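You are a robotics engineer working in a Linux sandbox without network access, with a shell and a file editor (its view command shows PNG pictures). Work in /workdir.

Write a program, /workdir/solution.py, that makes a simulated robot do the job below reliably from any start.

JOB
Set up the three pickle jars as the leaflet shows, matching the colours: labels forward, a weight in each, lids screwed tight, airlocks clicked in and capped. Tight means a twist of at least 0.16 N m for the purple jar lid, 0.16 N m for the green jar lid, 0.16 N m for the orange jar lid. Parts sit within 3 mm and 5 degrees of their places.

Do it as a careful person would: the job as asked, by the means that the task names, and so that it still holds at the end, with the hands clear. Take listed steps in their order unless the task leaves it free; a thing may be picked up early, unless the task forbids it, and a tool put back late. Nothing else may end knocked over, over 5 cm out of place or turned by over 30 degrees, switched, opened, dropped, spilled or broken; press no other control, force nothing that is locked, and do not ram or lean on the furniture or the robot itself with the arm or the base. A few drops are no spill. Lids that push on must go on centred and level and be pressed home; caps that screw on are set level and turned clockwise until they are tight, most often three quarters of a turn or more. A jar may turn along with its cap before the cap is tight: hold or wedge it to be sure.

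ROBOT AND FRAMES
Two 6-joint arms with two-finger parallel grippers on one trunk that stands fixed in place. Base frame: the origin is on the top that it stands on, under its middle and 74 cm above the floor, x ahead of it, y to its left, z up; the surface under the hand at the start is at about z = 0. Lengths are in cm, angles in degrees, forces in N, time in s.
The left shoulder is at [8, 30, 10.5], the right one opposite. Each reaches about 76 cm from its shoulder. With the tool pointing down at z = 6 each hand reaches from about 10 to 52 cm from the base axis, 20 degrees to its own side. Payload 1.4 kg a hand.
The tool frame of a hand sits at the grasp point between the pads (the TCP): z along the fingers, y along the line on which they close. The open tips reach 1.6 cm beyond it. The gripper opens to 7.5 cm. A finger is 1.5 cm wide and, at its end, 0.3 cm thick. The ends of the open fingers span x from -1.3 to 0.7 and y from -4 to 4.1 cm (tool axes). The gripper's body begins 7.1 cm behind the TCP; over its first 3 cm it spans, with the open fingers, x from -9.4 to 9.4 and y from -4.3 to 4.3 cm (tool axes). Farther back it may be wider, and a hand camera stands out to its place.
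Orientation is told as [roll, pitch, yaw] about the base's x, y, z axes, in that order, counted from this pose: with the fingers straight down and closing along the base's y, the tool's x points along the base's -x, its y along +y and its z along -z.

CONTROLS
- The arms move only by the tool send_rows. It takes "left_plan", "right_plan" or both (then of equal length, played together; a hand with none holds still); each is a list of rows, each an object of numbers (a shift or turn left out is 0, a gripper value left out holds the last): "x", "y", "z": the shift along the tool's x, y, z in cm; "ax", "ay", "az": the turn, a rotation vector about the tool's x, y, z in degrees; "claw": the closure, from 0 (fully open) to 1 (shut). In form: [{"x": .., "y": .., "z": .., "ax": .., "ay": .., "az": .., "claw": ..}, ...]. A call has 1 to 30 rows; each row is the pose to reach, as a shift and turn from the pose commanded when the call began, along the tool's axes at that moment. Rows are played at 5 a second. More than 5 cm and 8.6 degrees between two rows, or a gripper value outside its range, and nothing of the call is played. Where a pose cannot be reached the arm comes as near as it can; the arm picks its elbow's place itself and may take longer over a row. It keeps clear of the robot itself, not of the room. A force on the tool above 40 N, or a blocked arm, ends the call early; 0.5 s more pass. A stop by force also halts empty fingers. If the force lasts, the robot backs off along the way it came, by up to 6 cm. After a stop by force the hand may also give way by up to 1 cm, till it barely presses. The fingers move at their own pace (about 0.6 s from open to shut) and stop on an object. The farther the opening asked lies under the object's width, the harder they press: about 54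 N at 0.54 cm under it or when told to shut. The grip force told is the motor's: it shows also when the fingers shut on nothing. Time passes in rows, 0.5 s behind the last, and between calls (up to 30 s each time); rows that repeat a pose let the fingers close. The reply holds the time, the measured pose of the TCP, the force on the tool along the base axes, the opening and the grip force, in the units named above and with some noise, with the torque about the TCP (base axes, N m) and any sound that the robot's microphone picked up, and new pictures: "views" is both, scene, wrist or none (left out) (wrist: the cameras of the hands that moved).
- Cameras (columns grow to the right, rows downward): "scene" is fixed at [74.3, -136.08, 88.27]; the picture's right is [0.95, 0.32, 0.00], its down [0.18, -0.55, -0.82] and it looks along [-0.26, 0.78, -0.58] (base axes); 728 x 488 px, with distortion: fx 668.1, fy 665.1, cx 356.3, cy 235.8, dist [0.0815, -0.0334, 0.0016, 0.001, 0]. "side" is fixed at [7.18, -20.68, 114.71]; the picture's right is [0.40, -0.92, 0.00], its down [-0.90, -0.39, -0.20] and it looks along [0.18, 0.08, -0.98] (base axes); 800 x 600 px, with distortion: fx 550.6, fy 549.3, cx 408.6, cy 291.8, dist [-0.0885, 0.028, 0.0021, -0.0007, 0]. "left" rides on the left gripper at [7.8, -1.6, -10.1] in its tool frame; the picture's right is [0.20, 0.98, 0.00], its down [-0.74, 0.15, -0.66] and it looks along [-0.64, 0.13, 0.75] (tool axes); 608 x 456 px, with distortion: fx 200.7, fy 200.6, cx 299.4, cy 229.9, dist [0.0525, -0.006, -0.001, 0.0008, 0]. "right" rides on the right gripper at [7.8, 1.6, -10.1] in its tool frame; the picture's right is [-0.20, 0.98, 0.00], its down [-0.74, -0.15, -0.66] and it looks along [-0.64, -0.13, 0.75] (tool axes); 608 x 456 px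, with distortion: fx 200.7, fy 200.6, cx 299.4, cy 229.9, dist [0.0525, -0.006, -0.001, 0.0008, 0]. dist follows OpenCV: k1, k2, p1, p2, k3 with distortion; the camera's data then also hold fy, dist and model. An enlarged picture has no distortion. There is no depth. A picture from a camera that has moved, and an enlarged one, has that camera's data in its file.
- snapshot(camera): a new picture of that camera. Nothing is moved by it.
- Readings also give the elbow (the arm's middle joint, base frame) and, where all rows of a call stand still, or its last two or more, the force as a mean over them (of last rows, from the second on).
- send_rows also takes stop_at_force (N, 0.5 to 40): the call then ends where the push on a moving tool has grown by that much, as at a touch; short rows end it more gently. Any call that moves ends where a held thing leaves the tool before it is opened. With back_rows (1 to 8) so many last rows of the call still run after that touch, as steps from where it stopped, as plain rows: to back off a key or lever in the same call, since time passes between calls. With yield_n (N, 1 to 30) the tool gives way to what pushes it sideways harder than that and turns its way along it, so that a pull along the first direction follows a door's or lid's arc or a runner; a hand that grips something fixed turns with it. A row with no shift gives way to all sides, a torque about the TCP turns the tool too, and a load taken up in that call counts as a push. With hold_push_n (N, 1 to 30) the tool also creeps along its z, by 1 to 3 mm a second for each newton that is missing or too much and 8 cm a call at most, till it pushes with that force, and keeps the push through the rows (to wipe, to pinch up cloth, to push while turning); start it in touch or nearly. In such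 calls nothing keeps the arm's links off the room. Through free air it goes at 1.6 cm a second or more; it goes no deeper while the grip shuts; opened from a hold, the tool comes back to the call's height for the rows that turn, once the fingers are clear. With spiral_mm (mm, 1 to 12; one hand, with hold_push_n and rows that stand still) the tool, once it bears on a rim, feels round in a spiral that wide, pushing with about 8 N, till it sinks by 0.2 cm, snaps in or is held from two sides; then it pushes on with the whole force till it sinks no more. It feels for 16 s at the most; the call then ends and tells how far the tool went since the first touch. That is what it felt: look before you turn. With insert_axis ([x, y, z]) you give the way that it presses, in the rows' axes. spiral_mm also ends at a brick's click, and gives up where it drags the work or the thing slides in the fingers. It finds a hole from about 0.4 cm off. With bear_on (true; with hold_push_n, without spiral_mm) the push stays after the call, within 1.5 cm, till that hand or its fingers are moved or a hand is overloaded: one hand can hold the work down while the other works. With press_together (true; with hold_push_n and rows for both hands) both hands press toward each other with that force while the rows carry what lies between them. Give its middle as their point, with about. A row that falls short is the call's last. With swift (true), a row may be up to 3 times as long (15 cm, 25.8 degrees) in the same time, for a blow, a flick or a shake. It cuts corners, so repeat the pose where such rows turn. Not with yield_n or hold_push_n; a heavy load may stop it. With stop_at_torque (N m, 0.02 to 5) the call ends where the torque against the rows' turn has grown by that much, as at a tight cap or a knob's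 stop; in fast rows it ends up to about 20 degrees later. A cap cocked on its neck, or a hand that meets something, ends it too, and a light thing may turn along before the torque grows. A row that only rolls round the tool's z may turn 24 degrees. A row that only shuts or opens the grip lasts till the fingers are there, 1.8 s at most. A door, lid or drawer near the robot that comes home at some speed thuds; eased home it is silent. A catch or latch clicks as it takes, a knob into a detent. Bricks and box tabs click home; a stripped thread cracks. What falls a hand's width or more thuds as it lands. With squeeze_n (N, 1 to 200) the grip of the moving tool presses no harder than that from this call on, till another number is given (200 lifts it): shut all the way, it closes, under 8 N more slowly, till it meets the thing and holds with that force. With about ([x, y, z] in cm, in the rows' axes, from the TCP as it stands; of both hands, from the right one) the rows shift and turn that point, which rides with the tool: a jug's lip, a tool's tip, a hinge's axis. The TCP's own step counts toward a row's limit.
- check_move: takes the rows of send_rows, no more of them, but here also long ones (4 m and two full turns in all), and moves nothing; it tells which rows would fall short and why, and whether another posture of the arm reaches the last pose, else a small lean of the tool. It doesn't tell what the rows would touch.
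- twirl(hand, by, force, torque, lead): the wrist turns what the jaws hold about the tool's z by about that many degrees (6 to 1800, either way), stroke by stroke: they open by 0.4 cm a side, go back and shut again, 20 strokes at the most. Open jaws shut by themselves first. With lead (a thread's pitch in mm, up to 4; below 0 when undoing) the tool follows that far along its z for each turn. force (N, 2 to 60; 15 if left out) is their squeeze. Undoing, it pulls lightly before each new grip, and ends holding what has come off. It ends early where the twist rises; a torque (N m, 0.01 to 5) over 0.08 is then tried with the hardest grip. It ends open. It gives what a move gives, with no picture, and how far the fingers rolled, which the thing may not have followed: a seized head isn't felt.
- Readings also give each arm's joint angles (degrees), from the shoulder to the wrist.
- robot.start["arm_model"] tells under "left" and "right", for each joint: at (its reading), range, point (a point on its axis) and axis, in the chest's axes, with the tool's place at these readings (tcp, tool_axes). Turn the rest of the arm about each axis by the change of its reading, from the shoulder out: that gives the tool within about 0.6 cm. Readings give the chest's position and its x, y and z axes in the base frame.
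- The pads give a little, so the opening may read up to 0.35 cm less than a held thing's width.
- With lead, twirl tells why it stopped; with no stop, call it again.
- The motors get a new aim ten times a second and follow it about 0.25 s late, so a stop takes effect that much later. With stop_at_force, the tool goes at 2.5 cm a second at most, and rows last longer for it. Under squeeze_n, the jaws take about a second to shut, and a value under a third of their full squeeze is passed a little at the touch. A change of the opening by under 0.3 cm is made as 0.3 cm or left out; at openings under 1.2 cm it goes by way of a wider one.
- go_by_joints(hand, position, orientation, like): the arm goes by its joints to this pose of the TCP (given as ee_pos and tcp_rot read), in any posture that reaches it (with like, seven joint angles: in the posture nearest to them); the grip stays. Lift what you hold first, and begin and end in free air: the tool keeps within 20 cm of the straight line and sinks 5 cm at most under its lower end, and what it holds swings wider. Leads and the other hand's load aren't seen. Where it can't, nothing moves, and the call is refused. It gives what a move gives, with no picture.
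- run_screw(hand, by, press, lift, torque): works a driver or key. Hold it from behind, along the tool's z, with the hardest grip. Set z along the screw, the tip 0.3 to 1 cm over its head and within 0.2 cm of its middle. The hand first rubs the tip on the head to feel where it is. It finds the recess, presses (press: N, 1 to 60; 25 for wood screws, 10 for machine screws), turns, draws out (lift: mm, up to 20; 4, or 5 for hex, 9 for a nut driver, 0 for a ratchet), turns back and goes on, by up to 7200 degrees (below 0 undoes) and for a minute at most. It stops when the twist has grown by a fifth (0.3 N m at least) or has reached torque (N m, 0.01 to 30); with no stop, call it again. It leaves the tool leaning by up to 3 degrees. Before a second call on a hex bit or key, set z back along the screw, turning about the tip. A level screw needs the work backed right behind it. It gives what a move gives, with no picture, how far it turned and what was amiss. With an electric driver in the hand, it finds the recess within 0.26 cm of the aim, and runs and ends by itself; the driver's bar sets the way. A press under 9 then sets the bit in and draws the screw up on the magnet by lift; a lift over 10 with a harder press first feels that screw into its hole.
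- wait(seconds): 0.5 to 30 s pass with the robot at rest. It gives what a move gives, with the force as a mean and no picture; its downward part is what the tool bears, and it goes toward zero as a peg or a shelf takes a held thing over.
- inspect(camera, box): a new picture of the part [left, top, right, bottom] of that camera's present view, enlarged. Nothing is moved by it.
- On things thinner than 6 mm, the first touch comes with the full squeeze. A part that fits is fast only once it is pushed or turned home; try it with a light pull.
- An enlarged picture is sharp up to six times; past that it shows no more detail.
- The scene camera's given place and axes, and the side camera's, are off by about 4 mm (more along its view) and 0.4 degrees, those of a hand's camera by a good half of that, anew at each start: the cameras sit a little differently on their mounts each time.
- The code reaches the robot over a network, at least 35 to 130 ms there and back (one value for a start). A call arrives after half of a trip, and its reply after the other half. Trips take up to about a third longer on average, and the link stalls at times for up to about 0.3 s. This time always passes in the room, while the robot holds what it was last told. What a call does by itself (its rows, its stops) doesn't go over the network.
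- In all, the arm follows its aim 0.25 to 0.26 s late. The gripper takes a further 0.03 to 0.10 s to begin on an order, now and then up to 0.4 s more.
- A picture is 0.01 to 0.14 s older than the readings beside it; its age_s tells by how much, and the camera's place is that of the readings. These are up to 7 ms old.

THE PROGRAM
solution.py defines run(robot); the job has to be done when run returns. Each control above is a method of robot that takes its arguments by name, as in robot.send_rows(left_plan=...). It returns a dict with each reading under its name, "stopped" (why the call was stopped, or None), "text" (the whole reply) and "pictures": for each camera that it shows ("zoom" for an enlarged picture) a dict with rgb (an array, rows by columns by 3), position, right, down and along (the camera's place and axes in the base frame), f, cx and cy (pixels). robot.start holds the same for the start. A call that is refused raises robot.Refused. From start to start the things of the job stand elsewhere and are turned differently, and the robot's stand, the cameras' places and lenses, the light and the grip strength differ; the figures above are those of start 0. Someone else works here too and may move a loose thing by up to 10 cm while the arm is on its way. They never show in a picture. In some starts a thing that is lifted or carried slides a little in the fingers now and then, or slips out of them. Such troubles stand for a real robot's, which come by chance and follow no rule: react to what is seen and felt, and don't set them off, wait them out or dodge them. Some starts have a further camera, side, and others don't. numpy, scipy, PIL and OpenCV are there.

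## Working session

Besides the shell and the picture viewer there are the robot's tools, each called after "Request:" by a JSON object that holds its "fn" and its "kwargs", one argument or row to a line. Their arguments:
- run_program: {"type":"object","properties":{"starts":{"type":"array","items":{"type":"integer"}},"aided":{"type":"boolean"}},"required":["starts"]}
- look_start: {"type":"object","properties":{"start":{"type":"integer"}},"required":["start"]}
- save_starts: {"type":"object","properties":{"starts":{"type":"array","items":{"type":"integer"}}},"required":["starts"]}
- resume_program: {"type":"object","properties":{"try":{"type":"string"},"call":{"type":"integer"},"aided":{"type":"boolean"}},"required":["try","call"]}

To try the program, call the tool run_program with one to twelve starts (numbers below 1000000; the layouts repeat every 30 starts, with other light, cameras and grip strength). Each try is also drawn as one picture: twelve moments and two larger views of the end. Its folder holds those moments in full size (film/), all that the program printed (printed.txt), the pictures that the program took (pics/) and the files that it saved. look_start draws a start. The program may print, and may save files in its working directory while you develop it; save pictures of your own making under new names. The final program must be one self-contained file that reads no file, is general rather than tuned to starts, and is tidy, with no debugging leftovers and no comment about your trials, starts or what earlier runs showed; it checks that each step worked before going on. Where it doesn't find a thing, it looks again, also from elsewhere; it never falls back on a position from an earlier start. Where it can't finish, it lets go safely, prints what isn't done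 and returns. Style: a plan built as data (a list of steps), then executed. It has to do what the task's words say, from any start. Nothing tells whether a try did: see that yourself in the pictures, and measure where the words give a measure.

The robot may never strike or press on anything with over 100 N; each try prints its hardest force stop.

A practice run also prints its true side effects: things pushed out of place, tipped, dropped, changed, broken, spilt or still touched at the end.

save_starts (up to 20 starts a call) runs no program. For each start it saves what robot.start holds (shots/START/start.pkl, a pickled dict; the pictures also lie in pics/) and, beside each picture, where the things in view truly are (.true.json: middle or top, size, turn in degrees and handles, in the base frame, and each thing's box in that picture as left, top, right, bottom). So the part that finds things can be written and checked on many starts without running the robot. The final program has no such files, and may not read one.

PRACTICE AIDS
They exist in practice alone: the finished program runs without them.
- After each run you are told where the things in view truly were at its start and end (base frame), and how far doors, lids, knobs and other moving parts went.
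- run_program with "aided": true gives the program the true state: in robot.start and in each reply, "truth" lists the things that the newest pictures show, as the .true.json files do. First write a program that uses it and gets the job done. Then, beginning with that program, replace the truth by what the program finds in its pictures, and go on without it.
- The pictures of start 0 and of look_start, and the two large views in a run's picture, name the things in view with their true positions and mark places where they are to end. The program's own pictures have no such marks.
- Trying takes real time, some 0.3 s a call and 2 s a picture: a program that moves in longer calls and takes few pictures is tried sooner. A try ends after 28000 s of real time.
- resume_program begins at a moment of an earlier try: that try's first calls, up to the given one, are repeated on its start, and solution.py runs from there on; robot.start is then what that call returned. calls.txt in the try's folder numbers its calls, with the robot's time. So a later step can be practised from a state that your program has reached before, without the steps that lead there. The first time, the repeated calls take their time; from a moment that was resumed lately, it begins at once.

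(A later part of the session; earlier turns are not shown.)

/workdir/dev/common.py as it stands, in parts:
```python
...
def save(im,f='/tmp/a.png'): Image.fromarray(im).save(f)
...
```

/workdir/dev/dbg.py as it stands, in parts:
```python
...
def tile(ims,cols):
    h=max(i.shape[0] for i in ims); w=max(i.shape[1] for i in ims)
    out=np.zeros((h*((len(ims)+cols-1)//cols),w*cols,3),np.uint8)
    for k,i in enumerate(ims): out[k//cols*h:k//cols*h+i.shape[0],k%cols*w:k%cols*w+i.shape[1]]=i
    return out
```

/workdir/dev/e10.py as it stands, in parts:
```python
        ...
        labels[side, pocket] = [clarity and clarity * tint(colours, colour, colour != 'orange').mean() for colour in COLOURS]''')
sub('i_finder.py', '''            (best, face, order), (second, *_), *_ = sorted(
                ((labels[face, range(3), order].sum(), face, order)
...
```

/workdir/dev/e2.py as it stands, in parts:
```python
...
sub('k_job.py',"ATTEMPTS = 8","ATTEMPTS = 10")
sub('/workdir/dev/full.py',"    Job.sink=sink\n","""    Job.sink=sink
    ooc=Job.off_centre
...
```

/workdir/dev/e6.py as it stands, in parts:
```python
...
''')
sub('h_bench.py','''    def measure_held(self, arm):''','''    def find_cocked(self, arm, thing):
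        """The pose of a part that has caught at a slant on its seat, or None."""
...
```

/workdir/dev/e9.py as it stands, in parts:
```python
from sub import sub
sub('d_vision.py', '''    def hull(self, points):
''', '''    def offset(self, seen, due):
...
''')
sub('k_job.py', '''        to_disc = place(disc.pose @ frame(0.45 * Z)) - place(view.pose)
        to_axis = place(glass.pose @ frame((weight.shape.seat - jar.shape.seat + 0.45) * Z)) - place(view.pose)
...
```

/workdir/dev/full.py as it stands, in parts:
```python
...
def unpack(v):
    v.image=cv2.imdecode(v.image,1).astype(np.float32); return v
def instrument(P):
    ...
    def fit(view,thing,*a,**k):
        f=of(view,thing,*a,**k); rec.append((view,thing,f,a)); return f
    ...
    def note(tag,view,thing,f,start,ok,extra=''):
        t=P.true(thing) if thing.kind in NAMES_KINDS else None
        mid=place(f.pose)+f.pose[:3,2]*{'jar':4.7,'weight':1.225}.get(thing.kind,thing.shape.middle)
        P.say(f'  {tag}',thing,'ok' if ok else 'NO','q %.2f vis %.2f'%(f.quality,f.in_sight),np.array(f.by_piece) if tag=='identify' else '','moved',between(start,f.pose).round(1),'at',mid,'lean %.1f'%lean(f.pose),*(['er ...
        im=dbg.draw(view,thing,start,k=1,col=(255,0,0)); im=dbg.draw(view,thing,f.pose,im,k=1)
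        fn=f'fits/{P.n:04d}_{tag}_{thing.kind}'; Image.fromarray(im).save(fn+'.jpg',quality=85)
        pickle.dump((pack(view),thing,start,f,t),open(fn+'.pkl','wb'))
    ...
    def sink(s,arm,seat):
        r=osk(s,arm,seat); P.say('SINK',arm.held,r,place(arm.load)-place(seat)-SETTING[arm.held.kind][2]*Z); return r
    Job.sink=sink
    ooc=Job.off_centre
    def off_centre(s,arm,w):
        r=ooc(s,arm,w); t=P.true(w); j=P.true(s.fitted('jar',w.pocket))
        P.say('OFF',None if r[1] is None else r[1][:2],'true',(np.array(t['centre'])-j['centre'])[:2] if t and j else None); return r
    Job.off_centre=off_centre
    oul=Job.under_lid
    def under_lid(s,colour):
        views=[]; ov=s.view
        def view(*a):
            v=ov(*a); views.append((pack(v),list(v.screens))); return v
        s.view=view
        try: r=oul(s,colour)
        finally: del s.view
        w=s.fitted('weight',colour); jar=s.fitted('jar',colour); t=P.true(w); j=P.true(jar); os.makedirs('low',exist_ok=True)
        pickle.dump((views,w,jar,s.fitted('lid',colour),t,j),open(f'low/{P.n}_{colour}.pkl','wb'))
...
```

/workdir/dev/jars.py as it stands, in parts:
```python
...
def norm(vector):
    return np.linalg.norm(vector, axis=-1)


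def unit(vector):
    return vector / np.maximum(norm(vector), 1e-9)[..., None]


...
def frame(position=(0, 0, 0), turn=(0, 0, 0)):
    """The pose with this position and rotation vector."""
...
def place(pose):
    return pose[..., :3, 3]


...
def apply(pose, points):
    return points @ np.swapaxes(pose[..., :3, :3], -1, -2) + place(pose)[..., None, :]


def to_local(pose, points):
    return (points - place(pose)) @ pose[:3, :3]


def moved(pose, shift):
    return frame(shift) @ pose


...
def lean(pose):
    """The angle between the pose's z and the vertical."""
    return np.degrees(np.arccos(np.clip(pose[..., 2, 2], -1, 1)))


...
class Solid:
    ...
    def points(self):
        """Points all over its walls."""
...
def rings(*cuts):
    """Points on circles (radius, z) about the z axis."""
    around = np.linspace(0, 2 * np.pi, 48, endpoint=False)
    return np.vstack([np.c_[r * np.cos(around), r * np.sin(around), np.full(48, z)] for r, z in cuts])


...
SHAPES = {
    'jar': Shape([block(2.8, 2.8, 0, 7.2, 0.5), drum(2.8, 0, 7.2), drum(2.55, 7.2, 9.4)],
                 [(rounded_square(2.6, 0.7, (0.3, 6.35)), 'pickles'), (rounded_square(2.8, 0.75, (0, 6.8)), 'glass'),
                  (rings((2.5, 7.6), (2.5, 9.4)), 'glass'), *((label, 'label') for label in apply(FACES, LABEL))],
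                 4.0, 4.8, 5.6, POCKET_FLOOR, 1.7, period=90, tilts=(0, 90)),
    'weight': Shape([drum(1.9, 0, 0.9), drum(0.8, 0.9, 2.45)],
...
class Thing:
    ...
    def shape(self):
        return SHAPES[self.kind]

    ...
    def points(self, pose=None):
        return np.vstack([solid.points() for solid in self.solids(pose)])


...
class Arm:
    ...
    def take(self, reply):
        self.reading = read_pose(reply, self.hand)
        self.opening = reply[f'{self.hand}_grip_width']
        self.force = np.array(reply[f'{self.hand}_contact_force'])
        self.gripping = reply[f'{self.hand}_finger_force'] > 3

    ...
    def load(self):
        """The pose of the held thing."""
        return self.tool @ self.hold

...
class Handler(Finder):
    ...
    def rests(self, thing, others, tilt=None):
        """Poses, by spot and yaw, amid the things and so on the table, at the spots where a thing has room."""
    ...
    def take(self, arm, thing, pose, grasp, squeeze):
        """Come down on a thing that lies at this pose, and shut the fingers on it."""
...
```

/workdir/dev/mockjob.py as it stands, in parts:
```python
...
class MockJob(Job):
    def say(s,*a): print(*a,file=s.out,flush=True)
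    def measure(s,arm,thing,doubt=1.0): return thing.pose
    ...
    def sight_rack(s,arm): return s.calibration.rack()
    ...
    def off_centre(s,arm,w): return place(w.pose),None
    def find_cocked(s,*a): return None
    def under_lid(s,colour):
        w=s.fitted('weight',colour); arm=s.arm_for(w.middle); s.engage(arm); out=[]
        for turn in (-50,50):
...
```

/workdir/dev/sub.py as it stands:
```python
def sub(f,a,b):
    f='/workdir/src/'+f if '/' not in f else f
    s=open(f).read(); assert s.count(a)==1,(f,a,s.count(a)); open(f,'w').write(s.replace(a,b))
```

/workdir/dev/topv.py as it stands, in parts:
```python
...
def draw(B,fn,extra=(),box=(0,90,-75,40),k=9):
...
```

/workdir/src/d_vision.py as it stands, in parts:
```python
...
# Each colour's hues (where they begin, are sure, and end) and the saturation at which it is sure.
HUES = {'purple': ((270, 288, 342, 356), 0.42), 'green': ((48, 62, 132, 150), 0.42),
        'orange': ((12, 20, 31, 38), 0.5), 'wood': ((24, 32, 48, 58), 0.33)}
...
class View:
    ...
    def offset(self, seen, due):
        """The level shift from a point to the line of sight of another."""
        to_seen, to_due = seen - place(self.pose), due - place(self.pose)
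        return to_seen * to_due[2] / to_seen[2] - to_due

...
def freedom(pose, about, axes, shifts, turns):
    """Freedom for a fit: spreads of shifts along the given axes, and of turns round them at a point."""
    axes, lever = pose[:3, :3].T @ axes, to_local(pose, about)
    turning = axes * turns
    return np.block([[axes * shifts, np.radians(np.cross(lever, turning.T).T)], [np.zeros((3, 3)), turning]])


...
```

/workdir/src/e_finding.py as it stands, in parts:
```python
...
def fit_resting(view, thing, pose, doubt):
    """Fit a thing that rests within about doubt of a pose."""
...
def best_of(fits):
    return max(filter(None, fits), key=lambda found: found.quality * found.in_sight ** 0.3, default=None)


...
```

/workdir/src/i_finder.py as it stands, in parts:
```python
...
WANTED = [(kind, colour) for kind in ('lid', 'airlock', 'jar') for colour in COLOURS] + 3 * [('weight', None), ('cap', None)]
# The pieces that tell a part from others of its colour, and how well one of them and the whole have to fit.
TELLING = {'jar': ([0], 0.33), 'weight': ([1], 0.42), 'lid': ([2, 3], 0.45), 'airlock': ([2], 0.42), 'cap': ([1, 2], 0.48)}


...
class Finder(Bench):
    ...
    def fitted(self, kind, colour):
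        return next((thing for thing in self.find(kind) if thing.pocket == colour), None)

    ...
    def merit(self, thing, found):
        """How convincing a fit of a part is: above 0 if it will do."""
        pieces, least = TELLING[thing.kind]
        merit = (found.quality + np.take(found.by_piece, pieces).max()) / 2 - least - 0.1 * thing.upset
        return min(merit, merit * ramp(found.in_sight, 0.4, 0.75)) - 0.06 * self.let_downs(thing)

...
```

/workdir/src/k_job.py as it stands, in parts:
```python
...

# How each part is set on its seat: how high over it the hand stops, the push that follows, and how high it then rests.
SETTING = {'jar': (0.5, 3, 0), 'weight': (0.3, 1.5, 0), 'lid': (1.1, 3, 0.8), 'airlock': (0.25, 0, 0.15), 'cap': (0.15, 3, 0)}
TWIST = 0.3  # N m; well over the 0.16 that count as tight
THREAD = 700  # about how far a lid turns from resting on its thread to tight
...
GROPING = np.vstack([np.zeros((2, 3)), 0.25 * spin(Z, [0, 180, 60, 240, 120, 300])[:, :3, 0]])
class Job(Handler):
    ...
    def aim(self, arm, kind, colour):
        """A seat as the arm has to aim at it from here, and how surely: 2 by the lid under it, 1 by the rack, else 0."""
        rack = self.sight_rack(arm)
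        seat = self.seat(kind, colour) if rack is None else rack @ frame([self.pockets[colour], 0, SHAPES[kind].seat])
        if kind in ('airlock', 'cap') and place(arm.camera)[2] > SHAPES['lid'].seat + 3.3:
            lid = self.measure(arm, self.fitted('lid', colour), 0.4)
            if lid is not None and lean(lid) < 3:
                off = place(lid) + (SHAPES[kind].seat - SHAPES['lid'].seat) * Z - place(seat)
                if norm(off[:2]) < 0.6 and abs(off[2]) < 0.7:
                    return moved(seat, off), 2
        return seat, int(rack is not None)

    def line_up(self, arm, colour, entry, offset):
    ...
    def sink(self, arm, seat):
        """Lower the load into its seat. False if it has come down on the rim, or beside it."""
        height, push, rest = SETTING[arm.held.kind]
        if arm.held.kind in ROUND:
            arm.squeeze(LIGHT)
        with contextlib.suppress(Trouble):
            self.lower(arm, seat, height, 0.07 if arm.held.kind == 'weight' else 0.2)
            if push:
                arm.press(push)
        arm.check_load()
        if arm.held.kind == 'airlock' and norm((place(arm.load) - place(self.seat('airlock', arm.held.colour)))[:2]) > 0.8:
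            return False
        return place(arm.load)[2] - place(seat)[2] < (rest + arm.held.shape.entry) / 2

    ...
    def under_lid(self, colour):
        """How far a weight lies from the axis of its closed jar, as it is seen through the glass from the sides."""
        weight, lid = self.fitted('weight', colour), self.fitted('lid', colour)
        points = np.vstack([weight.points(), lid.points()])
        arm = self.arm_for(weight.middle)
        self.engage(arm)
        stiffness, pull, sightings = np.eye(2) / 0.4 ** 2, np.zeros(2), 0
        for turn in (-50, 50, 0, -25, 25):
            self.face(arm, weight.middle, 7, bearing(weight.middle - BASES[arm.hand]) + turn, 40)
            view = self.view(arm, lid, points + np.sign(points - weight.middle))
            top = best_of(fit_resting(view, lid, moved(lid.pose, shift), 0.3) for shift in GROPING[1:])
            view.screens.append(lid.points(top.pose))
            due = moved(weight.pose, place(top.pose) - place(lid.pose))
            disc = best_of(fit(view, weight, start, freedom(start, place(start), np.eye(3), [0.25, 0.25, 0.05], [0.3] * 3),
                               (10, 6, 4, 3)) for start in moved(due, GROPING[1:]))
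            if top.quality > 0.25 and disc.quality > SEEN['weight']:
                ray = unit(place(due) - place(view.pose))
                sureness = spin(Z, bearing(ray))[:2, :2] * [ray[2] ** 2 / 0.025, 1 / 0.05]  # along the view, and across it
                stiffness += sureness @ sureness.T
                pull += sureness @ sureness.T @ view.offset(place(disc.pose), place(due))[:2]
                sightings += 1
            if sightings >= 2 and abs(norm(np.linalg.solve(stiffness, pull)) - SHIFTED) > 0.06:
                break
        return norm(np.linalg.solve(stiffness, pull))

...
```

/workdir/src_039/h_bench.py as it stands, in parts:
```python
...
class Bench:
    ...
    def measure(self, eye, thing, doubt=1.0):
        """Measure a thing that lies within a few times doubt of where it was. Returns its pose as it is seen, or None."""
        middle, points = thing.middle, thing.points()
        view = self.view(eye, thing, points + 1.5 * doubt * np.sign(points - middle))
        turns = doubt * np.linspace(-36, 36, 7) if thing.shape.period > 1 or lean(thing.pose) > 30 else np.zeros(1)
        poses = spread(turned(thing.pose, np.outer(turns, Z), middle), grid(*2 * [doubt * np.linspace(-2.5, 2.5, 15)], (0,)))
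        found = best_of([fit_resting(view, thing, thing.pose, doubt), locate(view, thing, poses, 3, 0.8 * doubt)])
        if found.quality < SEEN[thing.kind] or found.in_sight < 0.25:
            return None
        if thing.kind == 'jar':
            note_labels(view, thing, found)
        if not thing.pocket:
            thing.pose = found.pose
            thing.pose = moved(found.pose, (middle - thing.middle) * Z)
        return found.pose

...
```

```bash
cd /workdir/dev; cp -r ../src ../src_040; cat > e11.py <<'EOF'
from sub import sub
sub('i_finder.py', '''# The pieces that tell a part from others of its colour, and how well one of them and the whole have to fit.
TELLING = {'jar': ([0], 0.33), 'weight': ([1], 0.42), 'lid': ([2, 3], 0.45), 'airlock': ([2], 0.42), 'cap': ([1, 2], 0.48)}
''', '''# The sets of pieces that tell a part from others of its colour, and how well one set and the whole have to fit.
TELLING = {'jar': ([[0, 1, 2]], 0.36), 'weight': ([[1]], 0.42), 'lid': ([[2], [3]], 0.45),
           'airlock': ([[0, 1, 2, 3]], 0.4), 'cap': ([[1], [2]], 0.48)}
''')
sub('i_finder.py', 'np.take(found.by_piece, pieces).max())', 'np.take(found.by_piece, pieces).mean(1).max())')
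sub('d_vision.py', "(270, 288, 342, 356)", "(270, 288, 346, 360)")
sub('h_bench.py', "if thing.shape.period > 1 or lean(thing.pose) > 30 else", "if thing.shape.period > 1 or 30 < lean(thing.pose) < 150 else")
sub('k_job.py', '''# How each part is set on its seat: how high over it the hand stops, the push that follows, and how high it then rests.
SETTING = {'jar': (0.5, 3, 0), 'weight': (0.3, 1.5, 0), 'lid': (1.1, 3, 0.8), 'airlock': (0.25, 0, 0.15), 'cap': (0.15, 3, 0)}
''', '''# How each part is set on its seat: how high over it the hand stops, the push that follows, how high the part then
# rests, and from what height on it must have caught on the rim.
SETTING = {'jar': (0.5, 3, 0, 0.85), 'weight': (0.3, 1.5, 0, 1.5), 'lid': (1.1, 3, 0.8, 0.94),
           'airlock': (0.25, 0, 0.15, 0.55), 'cap': (0.15, 3, 0, 0.55)}
''')
sub('k_job.py', "height, push, rest = SETTING[arm.held.kind]", "height, push, _, caught = SETTING[arm.held.kind]")
sub('k_job.py', "< (rest + arm.held.shape.entry) / 2", "< caught")
sub('k_job.py', '''        """A seat as the arm has to aim at it from here, and how surely: 2 by the lid under it, 1 by the rack, else 0."""
        rack = self.sight_rack(arm)
        seat = self.seat(kind, colour) if rack is None else rack @ frame([self.pockets[colour], 0, SHAPES[kind].seat])
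        if kind in ('airlock', 'cap') and place(arm.camera)[2] > SHAPES['lid'].seat + 3.3:
            lid = self.measure(arm, self.fitted('lid', colour), 0.4)
            if lid is not None and lean(lid) < 3:
                off = place(lid) + (SHAPES[kind].seat - SHAPES['lid'].seat) * Z - place(seat)
                if norm(off[:2]) < 0.6 and abs(off[2]) < 0.7:
                    return moved(seat, off), 2
        return seat, int(rack is not None)
''', '''        """A seat as the arm has to aim at it from here, and how surely: 2 by the part under it, 1 by the rack, else 0."""
        rack, off = self.sight_rack(arm), None
        seat = self.seat(kind, colour) if rack is None else rack @ frame([self.pockets[colour], 0, SHAPES[kind].seat])
        if kind == 'lid' and arm.held:
            off = self.neck_offset(arm, self.fitted('jar', colour), seat)
        elif kind in ('airlock', 'cap') and place(arm.camera)[2] > SHAPES['lid'].seat + 3.3:
            lid = self.measure(arm, self.fitted('lid', colour), 0.4)
            if lid is not None and lean(lid) < 3:
                off = place(lid) + (SHAPES[kind].seat - SHAPES['lid'].seat) * Z - place(seat)
        if off is not None and norm(off[:2]) < 0.6 and abs(off[2]) < 0.7:
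            return moved(seat, off), 2
        return seat, int(rack is not None)

    def neck_offset(self, arm, jar, seat):
        """How far from a lid's seat the neck of its jar is seen, or None. Along the view that counts by half."""
        down = frame((jar.shape.seat - SHAPES['lid'].seat) * Z)
        view = self.view(arm, jar, apply(seat, rings((3.5, -3), (3.5, 3))))
        glass = best_of(fit(view, jar, start, freedom(start, place(seat), np.eye(3), [0.25, 0.25, 0.1], [0.5, 0.5, 2]))
                        for start in moved(seat @ down, GROPING[1:]))
        off = (place(glass.pose @ np.linalg.inv(down)) - place(seat)) * [1, 1, 0]
        ray = unit((place(seat) - place(view.pose)) * [1, 1, 0])
        return off - ray * (off @ ray) / 2 if glass.quality > 0.5 and glass.in_sight > 0.1 else None
''')
sub('/workdir/dev/mockjob.py', "    def find_cocked(s,*a): return None\n", "    def find_cocked(s,*a): return None\n    def neck_offset(s,*a): return None\n")
sub('/workdir/dev/full.py', '''    oul=Job.under_lid
''', '''    ono=Job.neck_offset
    def neck_offset(s,arm,jar,seat):
        rec.clear(); r=ono(s,arm,jar,seat); b=best_of(x[2] for x in rec); note('neck',rec[0][0],jar,b,jar.pose,r is not None,arm.hand)
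        j=P.true(jar); l=P.true(arm.held)
        P.say('NECK',r,'true',(np.array(j['centre'])-l['centre']+place(arm.load)-place(seat))[:2] if j and l else None); return r
    Job.neck_offset=neck_offset
    oul=Job.under_lid
''')
EOF
python e11.py; ./build.sh
cat > undertest.py <<'EOF'
from full import *
import glob
ims=[]
for f in sorted(glob.glob('/workdir/runs/'+sys.argv[1]+'/low/[0-9]*.pkl')):
    views,w,jar,lid,tw,tj=pickle.load(open(f,'rb'))
    true=(np.array(tw['centre'])-tj['centre']) if tw and tj else np.full(3,np.nan)
    for k,(v,screens) in enumerate(views):
        unpack(v); v.screens=list(screens)
        top=best_of(fit_resting(v,lid,moved(lid.pose,s),0.3) for s in GROPING[1:]); im=dbg.draw(v,lid,top.pose,k=1,col=(255,0,0))
        v.screens.append(lid.points(top.pose)); due=moved(w.pose,place(top.pose)-place(lid.pose))
        disc=best_of(fit(v,w,st,freedom(st,place(st),np.eye(3),[0.25,0.25,0.05],[0.3]*3),(10,6,4,3)) for st in moved(due,GROPING[1:]))
        ray=unit((place(due)-place(v.pose))*[1,1,0]); side=np.cross(Z,ray); o=v.offset(place(disc.pose),place(due)); r=place(disc.pose)-place(due)
        print(f.split('/')[3],os.path.basename(f),k,'cam',to_local(w.pose,place(v.pose)).round(),'q %.2f %.2f vis %.2f'%(top.quality,disc.quality,disc.in_sight),'true',np.array([true@ray,true@side]),'ray',np.array([o@ray,o@side]),'raw %.2f'%(r@ray),'lid-w',(place(lid.pose)-place(w.pose)))
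        if len(sys.argv)>2 and any(a in f for a in sys.argv[2:]): ims.append(cv2.resize(dbg.draw(v,w,disc.pose,im,k=1),(520,390)))
if ims: Image.fromarray(dbg.tile(ims,3)).save('/tmp/m.png')
EOF
OMP_NUM_THREADS=1 python undertest.py '040_*' 1146 1070
```

```text
040_start66 747_orange.pkl 0 cam [-16.  -5.   9.] q 0.72 0.60 vis 0.31 true [0.09 0.04] ray [ 0.09 -0.06] raw 0.13 lid-w [-0.02 -0.03  1.6 ]
040_start66 747_orange.pkl 1 cam [  1. -17.   9.] q 0.56 0.76 vis 0.31 true [ 0.07 -0.07] ray [-0.02 -0.09] raw 0.07 lid-w [-0.02 -0.03  1.6 ]
040_start66 751_green.pkl 0 cam [-14.  -9.   9.] q 0.64 0.76 vis 0.31 true [ 0.12 -0.08] ray [ 0.07 -0.04] raw 0.11 lid-w [-0.   -0.03  1.6 ]
040_start66 751_green.pkl 1 cam [  4. -16.   9.] q 0.58 0.94 vis 0.30 true [-0.04 -0.14] ray [-0.02 -0.09] raw 0.12 lid-w [-0.   -0.03  1.6 ]
040_start66 756_purple.pkl 0 cam [-14.  -9.   9.] q 0.62 0.88 vis 0.31 true [0. 0.] ray [-0.07 -0.01] raw -0.01 lid-w [ 0.03 -0.01  1.6 ]
040_start66 756_purple.pkl 1 cam [  9. -14.   9.] q 0.57 0.92 vis 0.31 true [0. 0.] ray [-0.03  0.04] raw 0.17 lid-w [ 0.03 -0.01  1.6 ]
040_start68 1146_purple.pkl 0 cam [ -2. -17.   9.] q 0.61 0.81 vis 0.30 true [0.19 0.12] ray [0.5  0.26] raw 0.55 lid-w [0.28 0.09 1.6 ]
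040_start68 1146_purple.pkl 1 cam [16. -6.  9.] q 0.61 0.88 vis 0.29 true [ 0.17 -0.15] ray [ 0.39 -0.43] raw 0.54 lid-w [0.28 0.09 1.6 ]
040_start68 1332_purple.pkl 0 cam [ -2. -17.   9.] q 0.62 0.88 vis 0.31 true [ 0.01 -0.1 ] ray [-0.04 -0.12] raw 0.05 lid-w [ 0.   -0.01  1.6 ]
040_start68 1332_purple.pkl 1 cam [16. -6.  9.] q 0.60 0.91 vis 0.31 true [-0.09 -0.04] ray [-0.12  0.01] raw 0.04 lid-w [ 0.   -0.01  1.6 ]
040_start68 1336_green.pkl 0 cam [ -6. -16.   9.] q 0.57 0.83 vis 0.31 true [ 0.04 -0.09] ray [0.11 0.08] raw 0.21 lid-w [0.17 0.1  1.6 ]
040_start68 1336_green.pkl 1 cam [16. -6.  9.] q 0.61 0.92 vis 0.31 true [-0.09 -0.04] ray [ 0.08 -0.14] raw 0.16 lid-w [0.17 0.1  1.6 ]
040_start68 1341_orange.pkl 0 cam [-11. -13.   9.] q 0.55 0.56 vis 0.30 true [0.08 0.06] ray [-0.02  0.16] raw -0.03 lid-w [0.04 0.11 1.6 ]
040_start68 1341_orange.pkl 1 cam [ 13. -11.   9.] q 0.57 0.92 vis 0.31 true [ 0.06 -0.08] ray [ 0.17 -0.02] raw 0.25 lid-w [0.04 0.11 1.6 ]
040_start83 696_orange.pkl 0 cam [-14.  -9.   9.] q 0.71 0.85 vis 0.32 true [-0.12  0.08] ray [-0.15  0.  ] raw -0.13 lid-w [-0.03  0.01  1.6 ]
040_start83 696_orange.pkl 1 cam [  1. -17.   9.] q 0.57 0.86 vis 0.31 true [0.01 0.14] ray [-0.02  0.13] raw 0.02 lid-w [-0.03  0.01  1.6 ]
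040_start83 700_green.pkl 0 cam [-14.  -9.   9.] q 0.62 0.75 vis 0.31 true [0. 0.] ray [-0.05 -0.02] raw 0.06 lid-w [-0.04 -0.01  1.6 ]
040_start83 700_green.pkl 1 cam [  4. -16.   9.] q 0.56 0.92 vis 0.31 true [0. 0.] ray [-0.01  0.02] raw 0.12 lid-w [-0.04 -0.01  1.6 ]
040_start83 704_purple.pkl 0 cam [-14.  -9.   9.] q 0.56 0.81 vis 0.31 true [0.1  0.02] ray [0.08 0.07] raw 0.11 lid-w [-0.01 -0.    1.6 ]
040_start83 704_purple.pkl 1 cam [  9. -14.   9.] q 0.54 0.89 vis 0.31 true [ 0.02 -0.1 ] ray [ 0.04 -0.11] raw 0.26 lid-w [-0.01 -0.    1.6 ]
040_start87 685_purple.pkl 0 cam [ -6. -16.   9.] q 0.55 0.83 vis 0.31 true [0.09 0.04] ray [0.02 0.03] raw 0.03 lid-w [-0.02 -0.01  1.6 ]
040_start87 685_purple.pkl 1 cam [16. -6.  9.] q 0.63 0.87 vis 0.31 true [ 0.04 -0.09] ray [-0.01 -0.04] raw 0.19 lid-w [-0.02 -0.01  1.6 ]
040_start87 692_orange.pkl 0 cam [-15.  -8.   9.] q 0.58 0.43 vis 0.32 true [0. 0.] ray [-0.01 -0.  ] raw -0.09 lid-w [-0.02 -0.01  1.6 ]
040_start87 692_orange.pkl 1 cam [  8. -15.   9.] q 0.61 0.80 vis 0.32 true [0. 0.] ray [0.05 0.01] raw 0.10 lid-w [-0.02 -0.01  1.6 ]
040_start87 692_orange.pkl 2 cam [ -5. -15.  12.] q 0.65 0.72 vis 0.21 true [0. 0.] ray [0.05 0.03] raw 0.08 lid-w [-0.02 -0.01  1.6 ]
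040_start87 697_green.pkl 0 cam [-11. -13.   9.] q 0.60 0.88 vis 0.32 true [ 0.07 -0.08] ray [-0.05 -0.03] raw 0.00 lid-w [-0.01 -0.01  1.6 ]
040_start87 697_green.pkl 1 cam [15. -8.  9.] q 0.63 0.91 vis 0.32 true [-0.09 -0.04] ray [-0.06  0.01] raw 0.12 lid-w [-0.01 -0.01  1.6 ]
040_start88 1070_orange.pkl 0 cam [-16.  -6.   9.] q 0.26 0.43 vis 0.32 true [ 0.13 -0.05] ray [-0.03 -0.01] raw -0.00 lid-w [-0.04  0.    1.6 ]
040_start88 1070_orange.pkl 1 cam [  1. -17.   9.] q 0.60 0.71 vis 0.32 true [-0.01 -0.14] ray [-0.01 -0.02] raw 0.09 lid-w [-0.04  0.    1.6 ]
040_start88 1070_orange.pkl 2 cam [-11. -13.   9.] q 0.72 0.48 vis 0.29 true [ 0.09 -0.11] ray [0.11 0.24] raw 0.08 lid-w [-0.04  0.    1.6 ]
040_start88 1070_orange.pkl 3 cam [-14. -10.   9.] q 0.42 0.42 vis 0.30 true [ 0.12 -0.08] ray [ 0.23 -0.05] raw 0.21 lid-w [-0.04  0.    1.6 ]
040_start88 1070_orange.pkl 4 cam [ -3. -17.   9.] q 0.68 0.62 vis 0.32 true [ 0.03 -0.14] ray [-0.01 -0.03] raw 0.01 lid-w [-0.04  0.    1.6 ]
040_start88 1075_green.pkl 0 cam [-15.  -9.   9.] q 0.35 0.63 vis 0.33 true [-0.02  0.1 ] ray [-0.09  0.09] raw 0.03 lid-w [-0.03 -0.    1.6 ]
040_start88 1075_green.pkl 1 cam [  5. -16.   9.] q 0.57 0.91 vis 0.32 true [0.09 0.05] ray [0.03 0.04] raw 0.10 lid-w [-0.03 -0.    1.6 ]
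040_start88 1080_purple.pkl 0 cam [-15.  -9.   9.] q 0.36 0.67 vis 0.32 true [0. 0.] ray [-0.12 -0.03] raw -0.00 lid-w [-0.02 -0.02  1.6 ]
040_start88 1080_purple.pkl 1 cam [  9. -15.   9.] q 0.55 0.91 vis 0.31 true [0. 0.] ray [-0.04  0.01] raw 0.16 lid-w [-0.02 -0.02  1.6 ]
```

```bash
cd /workdir/dev; python - <<'EOF'
from sub import sub
sub('k_job.py', "            due = moved(weight.pose, place(top.pose) - place(lid.pose))\n", "            due = frame(place(top.pose) + (weight.shape.seat - lid.shape.seat) * Z)\n")
EOF
./build.sh; OMP_NUM_THREADS=1 python mockjob.py 8 11; cat > necktest.py <<'EOF'
from full import *
v,lid,start,ft,t=pickle.load(open('/workdir/runs/040_start68/fits/0624_measure_held_lid.pkl','rb')); unpack(v); v.screens.append(lid.points(ft.pose))
class F:
    def view(s,*a): return v
seat=frame([32.3,-5.13,8.8],-90*Z)
print(Job.neck_offset(F(),None,Thing('jar','purple',frame([32,-5,0.8],-90*Z),'purple'),seat),'true',np.array([31.9,-5.1,0])-t['centre']+place(ft.pose)-place(seat))
EOF
python necktest.py
```

```text
11 ok missing 0 calls 472 rows 3883 cpu 16 picks 23 drags 2 clears 0 worst 22.8 stroke 105 left True []
8 ok missing 0 calls 412 rows 3141 cpu 20 picks 21 drags 0 clears 0 worst 13.7 stroke 125 left True []
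[-0.11 -0.09 -0.  ] true [ -0.26   0.01 -10.07]
```

Request:
{"fn": "run_program", "kwargs": {
  "starts": [71,98,62,64,74,80],
  "aided": true
}}

```text
start 71: the program ran to its end; ended at 1391 s after 710 calls; force stops 0; side effects: none; picture: runs/041_start71/film.png
truly, at the start (base frame, cm): jar of cabbage middle [55.1, 6.1, 4.7], turned -69.0 degrees; pickle weight middle [1.2, 9.9, 1.2], turned 118.0 degrees; airlock cap middle [42.5, -16.1, 0.8], turned -87.0 degrees; jar of beans middle [35.9, 17.0, 4.7], turned 142.0 degrees; pickle weight middle [16.8, -14.8, 1.2], turned 14.0 degrees; airlock cap middle [34.2, 8.7, 0.8], turned 44.0 degrees; jar of carrots middle [55.1, 19.1, 4.7], turned 82.0 degrees; pickle weight middle [5.0, -13.9, 1.2], turned -179.0 degrees; airlock cap middle [15.1, 26.5, 0.8], turned -118.0 degrees; purple jar lid middle [51.6, -14.8, 1.2], turned 153.0 degrees; purple airlock middle [16.6, 11.1, 1.5], turned 127.0 degrees; green jar lid middle [70.5, -5.4, 1.2], turned 63.0 degrees; green airlock middle [29.6, -16.7, 1.5], turned 116.0 degrees; orange jar lid middle [72.6, 6.9, 1.2], turned -36.0 degrees; orange airlock middle [25.5, 16.8, 1.5], turned 62.0 degrees; leaflet middle [53.3, -37.3, 13.3], turned 174.0 degrees
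truly, at the end (base frame, cm): jar of cabbage middle [55.1, 6.1, 4.7], turned -69.0 degrees; pickle weight middle [1.2, 9.9, 1.2], turned 118.0 degrees; airlock cap middle [42.5, -16.1, 0.8], turned -87.0 degrees; jar of beans middle [35.9, 17.0, 4.7], turned 142.0 degrees; pickle weight middle [16.8, -14.8, 1.2], turned 14.0 degrees; airlock cap middle [34.2, 8.7, 0.8], turned 44.0 degrees; jar of carrots middle [55.1, 19.1, 4.7], turned 82.0 degrees; pickle weight middle [5.0, -13.9, 1.2], turned -179.0 degrees; airlock cap middle [15.1, 26.5, 0.8], turned -118.0 degrees; purple jar lid middle [37.8, -3.8, 3.8], turned 170.0 degrees; purple airlock middle [16.6, 11.1, 1.5], turned 127.0 degrees; green jar lid middle [11.8, 3.4, 1.2], turned 141.0 degrees; green airlock middle [29.6, -16.7, 1.5], turned 116.0 degrees; orange jar lid middle [72.6, 6.9, 1.2], turned -36.0 degrees; orange airlock middle [25.5, 16.8, 1.5], turned 62.0 degrees; leaflet middle [53.3, -37.3, 13.3], turned 174.0 degrees
Stopped, because not found: purple lid. Not done:
- bring the parts within reach
- put the airlock stand back
- stand the purple jar in its pocket, label forward
- stand the green jar in its pocket, label forward
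- stand the orange jar in its pocket, label forward
- put a weight in the purple jar
- put a weight in the green jar
- put a weight in the orange jar
- screw the purple lid on
- screw the green lid on
- screw the orange lid on
- see that the weight lies in the middle of the purple jar
- see that the weight lies in the middle of the green jar
- see that the weight lies in the middle of the orange jar
- click the purple airlock in
- click the green airlock in
- click the orange airlock in
- cap the purple airlock
- cap the green airlock
- cap the orange airlock
- see that the airlock stand is at its place
- take the hands away
The job is not finished.
calls | 710 | t | 1390.7 | cpu 741 | MB | 485 | 234: the purple lid is no longer where it was | 245: BAD purple lid 1.7 | 249: the purple lid is out of reach | 259: BAD purple lid 1.7 | 261: the purple lid is out of reach | 271: BAD purple lid 1.7 | 273: the purple lid is out of reach | 340: the purple lid is out of reach | 412: the purple lid is out of reach

start 98: the program ran to its end; ended at 1610 s after 1021 calls; force stops 0; side effects: none; picture: runs/041_start98/film.png
truly, at the start (base frame, cm): jar of cabbage middle [56.9, 22.2, 4.7], turned 83.0 degrees; pickle weight middle [27.1, -51.6, 1.2], turned -3.0 degrees; airlock cap middle [44.0, -33.2, 0.8], turned 145.0 degrees; jar of beans middle [42.3, -15.8, 4.7], turned -152.0 degrees; pickle weight middle [18.7, -50.6, 1.2], turned 44.0 degrees; airlock cap middle [14.4, -28.5, 0.8], turned -170.0 degrees; jar of carrots middle [19.2, -10.5, 4.7], turned 98.0 degrees; pickle weight middle [22.3, -41.6, 1.2], turned -126.0 degrees; airlock cap middle [26.4, -62.7, 0.8], turned -124.0 degrees; purple jar lid middle [20.4, 21.5, 1.2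], turned -166.0 degrees; purple airlock middle [16.2, -42.8, 1.5], turned 27.0 degrees; green jar lid middle [53.3, 9.7, 1.2], turned -84.0 degrees; green airlock middle [21.4, -29.6, 1.5], turned 76.0 degrees; orange jar lid middle [20.4, 4.5, 1.2], turned -136.0 degrees; orange airlock middle [28.4, -32.2, 1.5], turned 162.0 degrees; airlock stand middle [37.5, -45.5, 0.9], turned -90.0 degrees
truly, at the end (base frame, cm): jar of cabbage middle [32.0, -5.0, 5.5], turned -89.0 degrees; pickle weight middle [32.0, -15.1, 8.4], turned 76.0 degrees; airlock cap middle [31.9, -15.0, 16.5], turned 165.0 degrees; jar of beans middle [32.0, -15.0, 5.5], turned -89.0 degrees; airlock cap middle [31.9, -25.0, 16.5], turned -136.0 degrees; jar of carrots middle [31.9, -24.9, 5.5], turned -90.0 degrees; pickle weight middle [32.0, -25.0, 8.4], turned -128.0 degrees; airlock cap middle [32.0, -4.9, 16.5], turned -14.0 degrees; purple jar lid middle [32.0, -5.0, 10.0], turned -115.0 degrees; purple airlock middle [32.0, -5.0, 13.7], turned -146.0 degrees; green jar lid middle [32.0, -15.0, 10.0], turned -124.0 degrees; green airlock middle [32.0, -15.0, 13.7], turned 168.0 degrees; orange jar lid middle [31.9, -24.9, 10.0], turned 164.0 degrees; orange airlock middle [31.9, -24.9, 13.7], turned -89.0 degrees; airlock stand middle [37.5, -45.5, 0.9], turned -90.0 degrees; leaflet middle [62.7, -26.8, 13.3], turned -76.0 degrees
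The three jars are set up.
calls | 1021 | t | 1608.9 | cpu 257 | MB | 479 | 748: the purple airlock has slipped out of the fingers

start 62: the program ran to its end; ended at 1689 s after 1103 calls; force stops 0; side effects: none; picture: runs/041_start62/film.png
truly, at the start (base frame, cm): jar of cabbage middle [24.2, -30.7, 4.7], turned -175.0 degrees; pickle weight middle [33.3, -28.2, 1.2], turned 170.0 degrees; airlock cap middle [58.6, -25.3, 0.8], turned -101.0 degrees; jar of beans middle [20.8, -18.2, 4.7], turned -121.0 degrees; pickle weight middle [82.0, -29.7, 1.2], turned -137.0 degrees; airlock cap middle [71.9, -35.7, 0.8], turned -16.0 degrees; jar of carrots middle [33.7, -39.7, 4.7], turned -107.0 degrees; pickle weight middle [53.6, -53.4, 1.2], turned -84.0 degrees; airlock cap middle [43.9, -38.8, 0.8], turned 22.0 degrees; purple jar lid middle [5.8, -12.8, 1.2], turned -11.0 degrees; purple airlock middle [54.2, -38.1, 1.5], turned -30.0 degrees; green jar lid middle [13.5, 12.1, 1.2], turned -69.0 degrees; green airlock middle [59.3, -9.8, 1.5], turned -151.0 degrees; orange jar lid middle [41.2, -4.1, 1.2], turned -135.0 degrees; orange airlock middle [65.7, -49.4, 1.5], turned -100.0 degrees; airlock stand middle [65.8, -41.0, 0.9], turned -45.0 degrees
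truly, at the end (base frame, cm): jar of cabbage middle [33.2, -16.3, 5.5], turned -45.0 degrees; airlock cap middle [47.3, -30.5, 16.5], turned -87.0 degrees; jar of beans middle [40.3, -23.3, 5.5], turned -44.0 degrees; pickle weight middle [47.4, -30.5, 8.4], turned -152.0 degrees; airlock cap middle [33.1, -16.2, 16.5], turned 19.0 degrees; jar of carrots middle [47.4, -30.5, 5.5], turned -44.0 degrees; pickle weight middle [40.2, -23.3, 8.4], turned -39.0 degrees; airlock cap middle [40.3, -23.3, 16.5], turned -43.0 degrees; purple jar lid middle [33.2, -16.3, 10.0], turned 22.0 degrees; purple airlock middle [33.2, -16.3, 13.7], turned 114.0 degrees; green jar lid middle [40.3, -23.3, 10.0], turned -158.0 degrees; green airlock middle [40.3, -23.3, 13.7], turned -13.0 degrees; orange jar lid middle [47.4, -30.5, 10.0], turned 179.0 degrees; orange airlock middle [47.4, -30.5, 13.7], turned -160.0 degrees; airlock stand middle [65.8, -41.0, 0.9], turned -45.0 degrees
The three jars are set up.
calls | 1103 | t | 1688.0 | cpu 319 | MB | 505 | 841: the green airlock is no longer where it was

start 64: the program ran to its end; ended at 521 s after 368 calls; force stops 0; side effects: none; picture: runs/041_start64/film.png
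truly, at the start (base frame, cm): jar of cabbage middle [11.9, 5.0, 4.7], turned 150.0 degrees; pickle weight middle [52.5, -37.9, 1.2], turned -120.0 degrees; airlock cap middle [53.7, -13.8, 0.8], turned 159.0 degrees; jar of beans middle [12.0, -11.2, 4.7], turned -144.0 degrees; pickle weight middle [57.6, -21.5, 1.2], turned -147.0 degrees; airlock cap middle [27.4, -27.7, 0.8], turned 49.0 degrees; jar of carrots middle [9.4, 16.3, 4.7], turned 119.0 degrees; pickle weight middle [32.2, -41.9, 1.2], turned -66.0 degrees; airlock cap middle [55.5, -59.9, 0.8], turned 8.0 degrees; purple jar lid middle [23.7, -20.7, 1.2], turned 153.0 degrees; purple airlock middle [43.2, -39.6, 1.5], turned 171.0 degrees; green jar lid middle [40.3, -2.0, 1.2], turned -39.0 degrees; green airlock middle [70.9, -33.1, 1.5], turned 9.0 degrees; orange jar lid middle [26.9, 11.7, 1.2], turned 134.0 degrees; orange airlock middle [67.3, -51.2, 1.5], turned 118.0 degrees; airlock stand middle [62.2, -37.5, 0.9], turned -45.0 degrees
truly, at the end (base frame, cm): jar of cabbage middle [11.9, 5.0, 4.7], turned 150.0 degrees; pickle weight middle [52.5, -37.9, 1.2], turned -120.0 degrees; airlock cap middle [53.7, -13.8, 0.8], turned 159.0 degrees; jar of beans middle [12.0, -11.2, 4.7], turned -144.0 degrees; pickle weight middle [57.6, -21.5, 1.2], turned -147.0 degrees; airlock cap middle [27.4, -27.7, 0.8], turned 49.0 degrees; jar of carrots middle [9.4, 16.3, 4.7], turned 119.0 degrees; pickle weight middle [32.2, -41.9, 1.2], turned -66.0 degrees; airlock cap middle [55.5, -59.9, 0.8], turned 8.0 degrees; purple jar lid middle [23.7, -20.7, 1.2], turned 153.0 degrees; purple airlock middle [43.2, -39.6, 1.5], turned 171.0 degrees; green jar lid middle [40.3, -2.0, 1.2], turned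 -39.0 degrees; green airlock middle [24.5, -40.1, 1.5], turned 179.0 degrees; orange jar lid middle [26.9, 11.7, 1.2], turned 134.0 degrees; orange airlock middle [27.4, -1.3, 1.5], turned -118.0 degrees; airlock stand middle [62.1, -37.5, 0.9], turned -44.0 degrees
Stopped, because the left hand is held back. Not done:
- stand the orange jar in its pocket, label forward
- stand the green jar in its pocket, label forward
- stand the purple jar in its pocket, label forward
- put a weight in the orange jar
- put a weight in the green jar
- put a weight in the purple jar
- screw the orange lid on
- screw the green lid on
- screw the purple lid on
- see that the weight lies in the middle of the orange jar
- see that the weight lies in the middle of the green jar
- see that the weight lies in the middle of the purple jar
- click the orange airlock in
- click the green airlock in
- click the purple airlock in
- cap the orange airlock
- cap the green airlock
- cap the purple airlock
- see that the airlock stand is at its place
- take the hands away
The job is not finished.
calls | 368 | t | 520.7 | cpu 137 | MB | 482 | 254: the left hand is held back | 266: the left hand is held back | 278: the left hand is held back | 291: the left hand is held back | 303: the left hand is held back | 316: the left hand is held back | 328: the left hand is held back | 340: the left hand is held back | 352: the left hand is held back | 364: the left hand is held back

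start 74: the program ran to its end; ended at 1970 s after 1154 calls; force stops 0; side effects: none; picture: runs/041_start74/film.png
truly, at the start (base frame, cm): jar of cabbage middle [58.3, 25.4, 4.7], turned -58.0 degrees; pickle weight middle [43.5, -9.3, 1.2], turned -179.0 degrees; airlock cap middle [42.3, -20.1, 0.8], turned 168.0 degrees; jar of beans middle [39.5, 15.5, 4.7], turned -3.0 degrees; pickle weight middle [19.1, -39.6, 1.2], turned -83.0 degrees; airlock cap middle [13.5, -56.5, 0.8], turned -131.0 degrees; jar of carrots middle [21.4, -17.5, 4.7], turned 123.0 degrees; pickle weight middle [26.3, -37.7, 1.2], turned -75.0 degrees; airlock cap middle [25.1, -55.3, 0.8], turned 33.0 degrees; purple jar lid middle [47.8, -1.5, 1.2], turned -140.0 degrees; purple airlock middle [25.4, -47.0, 1.5], turned 2.0 degrees; green jar lid middle [32.2, 33.2, 1.2], turned 82.0 degrees; green airlock middle [35.6, -31.6, 1.5], turned 80.0 degrees; orange jar lid middle [38.8, 5.5, 1.2], turned -2.0 degrees; orange airlock middle [45.2, -41.3, 1.5], turned -30.0 degrees; airlock stand middle [37.5, -45.5, 0.9], turned -90.0 degrees
truly, at the end (base frame, cm): jar of cabbage middle [32.0, -5.0, 5.5], turned -90.0 degrees; pickle weight middle [31.9, -14.9, 8.4], turned 141.0 degrees; airlock cap middle [32.0, -25.0, 16.5], turned 108.0 degrees; jar of beans middle [32.0, -14.9, 5.5], turned -90.0 degrees; pickle weight middle [32.0, -25.0, 8.4], turned -112.0 degrees; airlock cap middle [31.9, -15.0, 16.5], turned -31.0 degrees; jar of carrots middle [32.0, -24.9, 5.5], turned -90.0 degrees; airlock cap middle [31.9, -5.0, 16.5], turned 123.0 degrees; purple jar lid middle [32.0, -5.0, 10.0], turned -140.0 degrees; purple airlock middle [32.0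, -5.0, 13.7], turned -155.0 degrees; green jar lid middle [32.0, -14.9, 10.0], turned 95.0 degrees; green airlock middle [32.0, -14.9, 13.7], turned -139.0 degrees; orange jar lid middle [32.0, -24.9, 10.0], turned -22.0 degrees; orange airlock middle [32.0, -24.9, 13.7], turned -175.0 degrees; airlock stand middle [37.5, -45.5, 0.9], turned -90.0 degrees
The three jars are set up.
calls | 1154 | t | 1968.7 | cpu 293 | MB | 477

start 80: the program ran to its end; ended at 2182 s after 1328 calls; force stops 0; side effects: none; picture: runs/041_start80/film.png
truly, at the start (base frame, cm): jar of cabbage middle [18.5, -2.8, 4.7], turned 98.0 degrees; pickle weight middle [30.5, -30.7, 1.2], turned -124.0 degrees; airlock cap middle [81.3, -30.2, 0.8], turned -76.0 degrees; jar of beans middle [29.8, 26.2, 4.7], turned 149.0 degrees; pickle weight middle [30.2, -18.1, 1.2], turned -178.0 degrees; airlock cap middle [57.6, -39.9, 0.8], turned 152.0 degrees; jar of carrots middle [42.2, -31.9, 4.7], turned -61.0 degrees; pickle weight middle [33.7, -45.7, 1.2], turned 60.0 degrees; airlock cap middle [64.9, -20.9, 0.8], turned -179.0 degrees; purple jar lid middle [24.7, 15.0, 1.2], turned -179.0 degrees; purple airlock middle [55.3, -28.9, 1.5], turned -17.0 degrees; green jar lid middle [20.7, -20.3, 1.2], turned 75.0 degrees; green airlock middle [56.9, -58.8, 1.5], turned 21.0 degrees; orange jar lid middle [38.9, 3.3, 1.2], turned 48.0 degrees; orange airlock middle [47.9, -47.4, 1.5], turned -134.0 degrees; airlock stand middle [65.8, -33.9, 0.9], turned -45.0 degrees
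truly, at the end (base frame, cm): jar of cabbage middle [33.2, -9.2, 5.5], turned -46.0 degrees; pickle weight middle [40.3, -16.3, 8.4], turned -101.0 degrees; airlock cap middle [47.4, -23.3, 16.5], turned -55.0 degrees; jar of beans middle [40.3, -16.2, 5.5], turned -46.0 degrees; airlock cap middle [40.3, -16.2, 16.5], turned -173.0 degrees; jar of carrots middle [47.3, -23.3, 5.5], turned -46.0 degrees; pickle weight middle [47.4, -23.5, 8.4], turned 94.0 degrees; airlock cap middle [33.3, -9.2, 16.5], turned -134.0 degrees; purple jar lid middle [33.2, -9.2, 10.0], turned 130.0 degrees; purple airlock middle [33.2, -9.2, 13.7], turned -74.0 degrees; green jar lid middle [40.3, -16.2, 10.0], turned 18.0 degrees; green airlock middle [40.3, -16.2, 13.7], turned 142.0 degrees; orange jar lid middle [47.3, -23.3, 10.0], turned 121.0 degrees; orange airlock middle [47.3, -23.3, 13.7], turned -173.0 degrees; airlock stand middle [65.7, -33.3, 0.9], turned -45.0 degrees
The three jars are set up.
calls | 1328 | t | 2181.3 | cpu 304 | MB | 489
```

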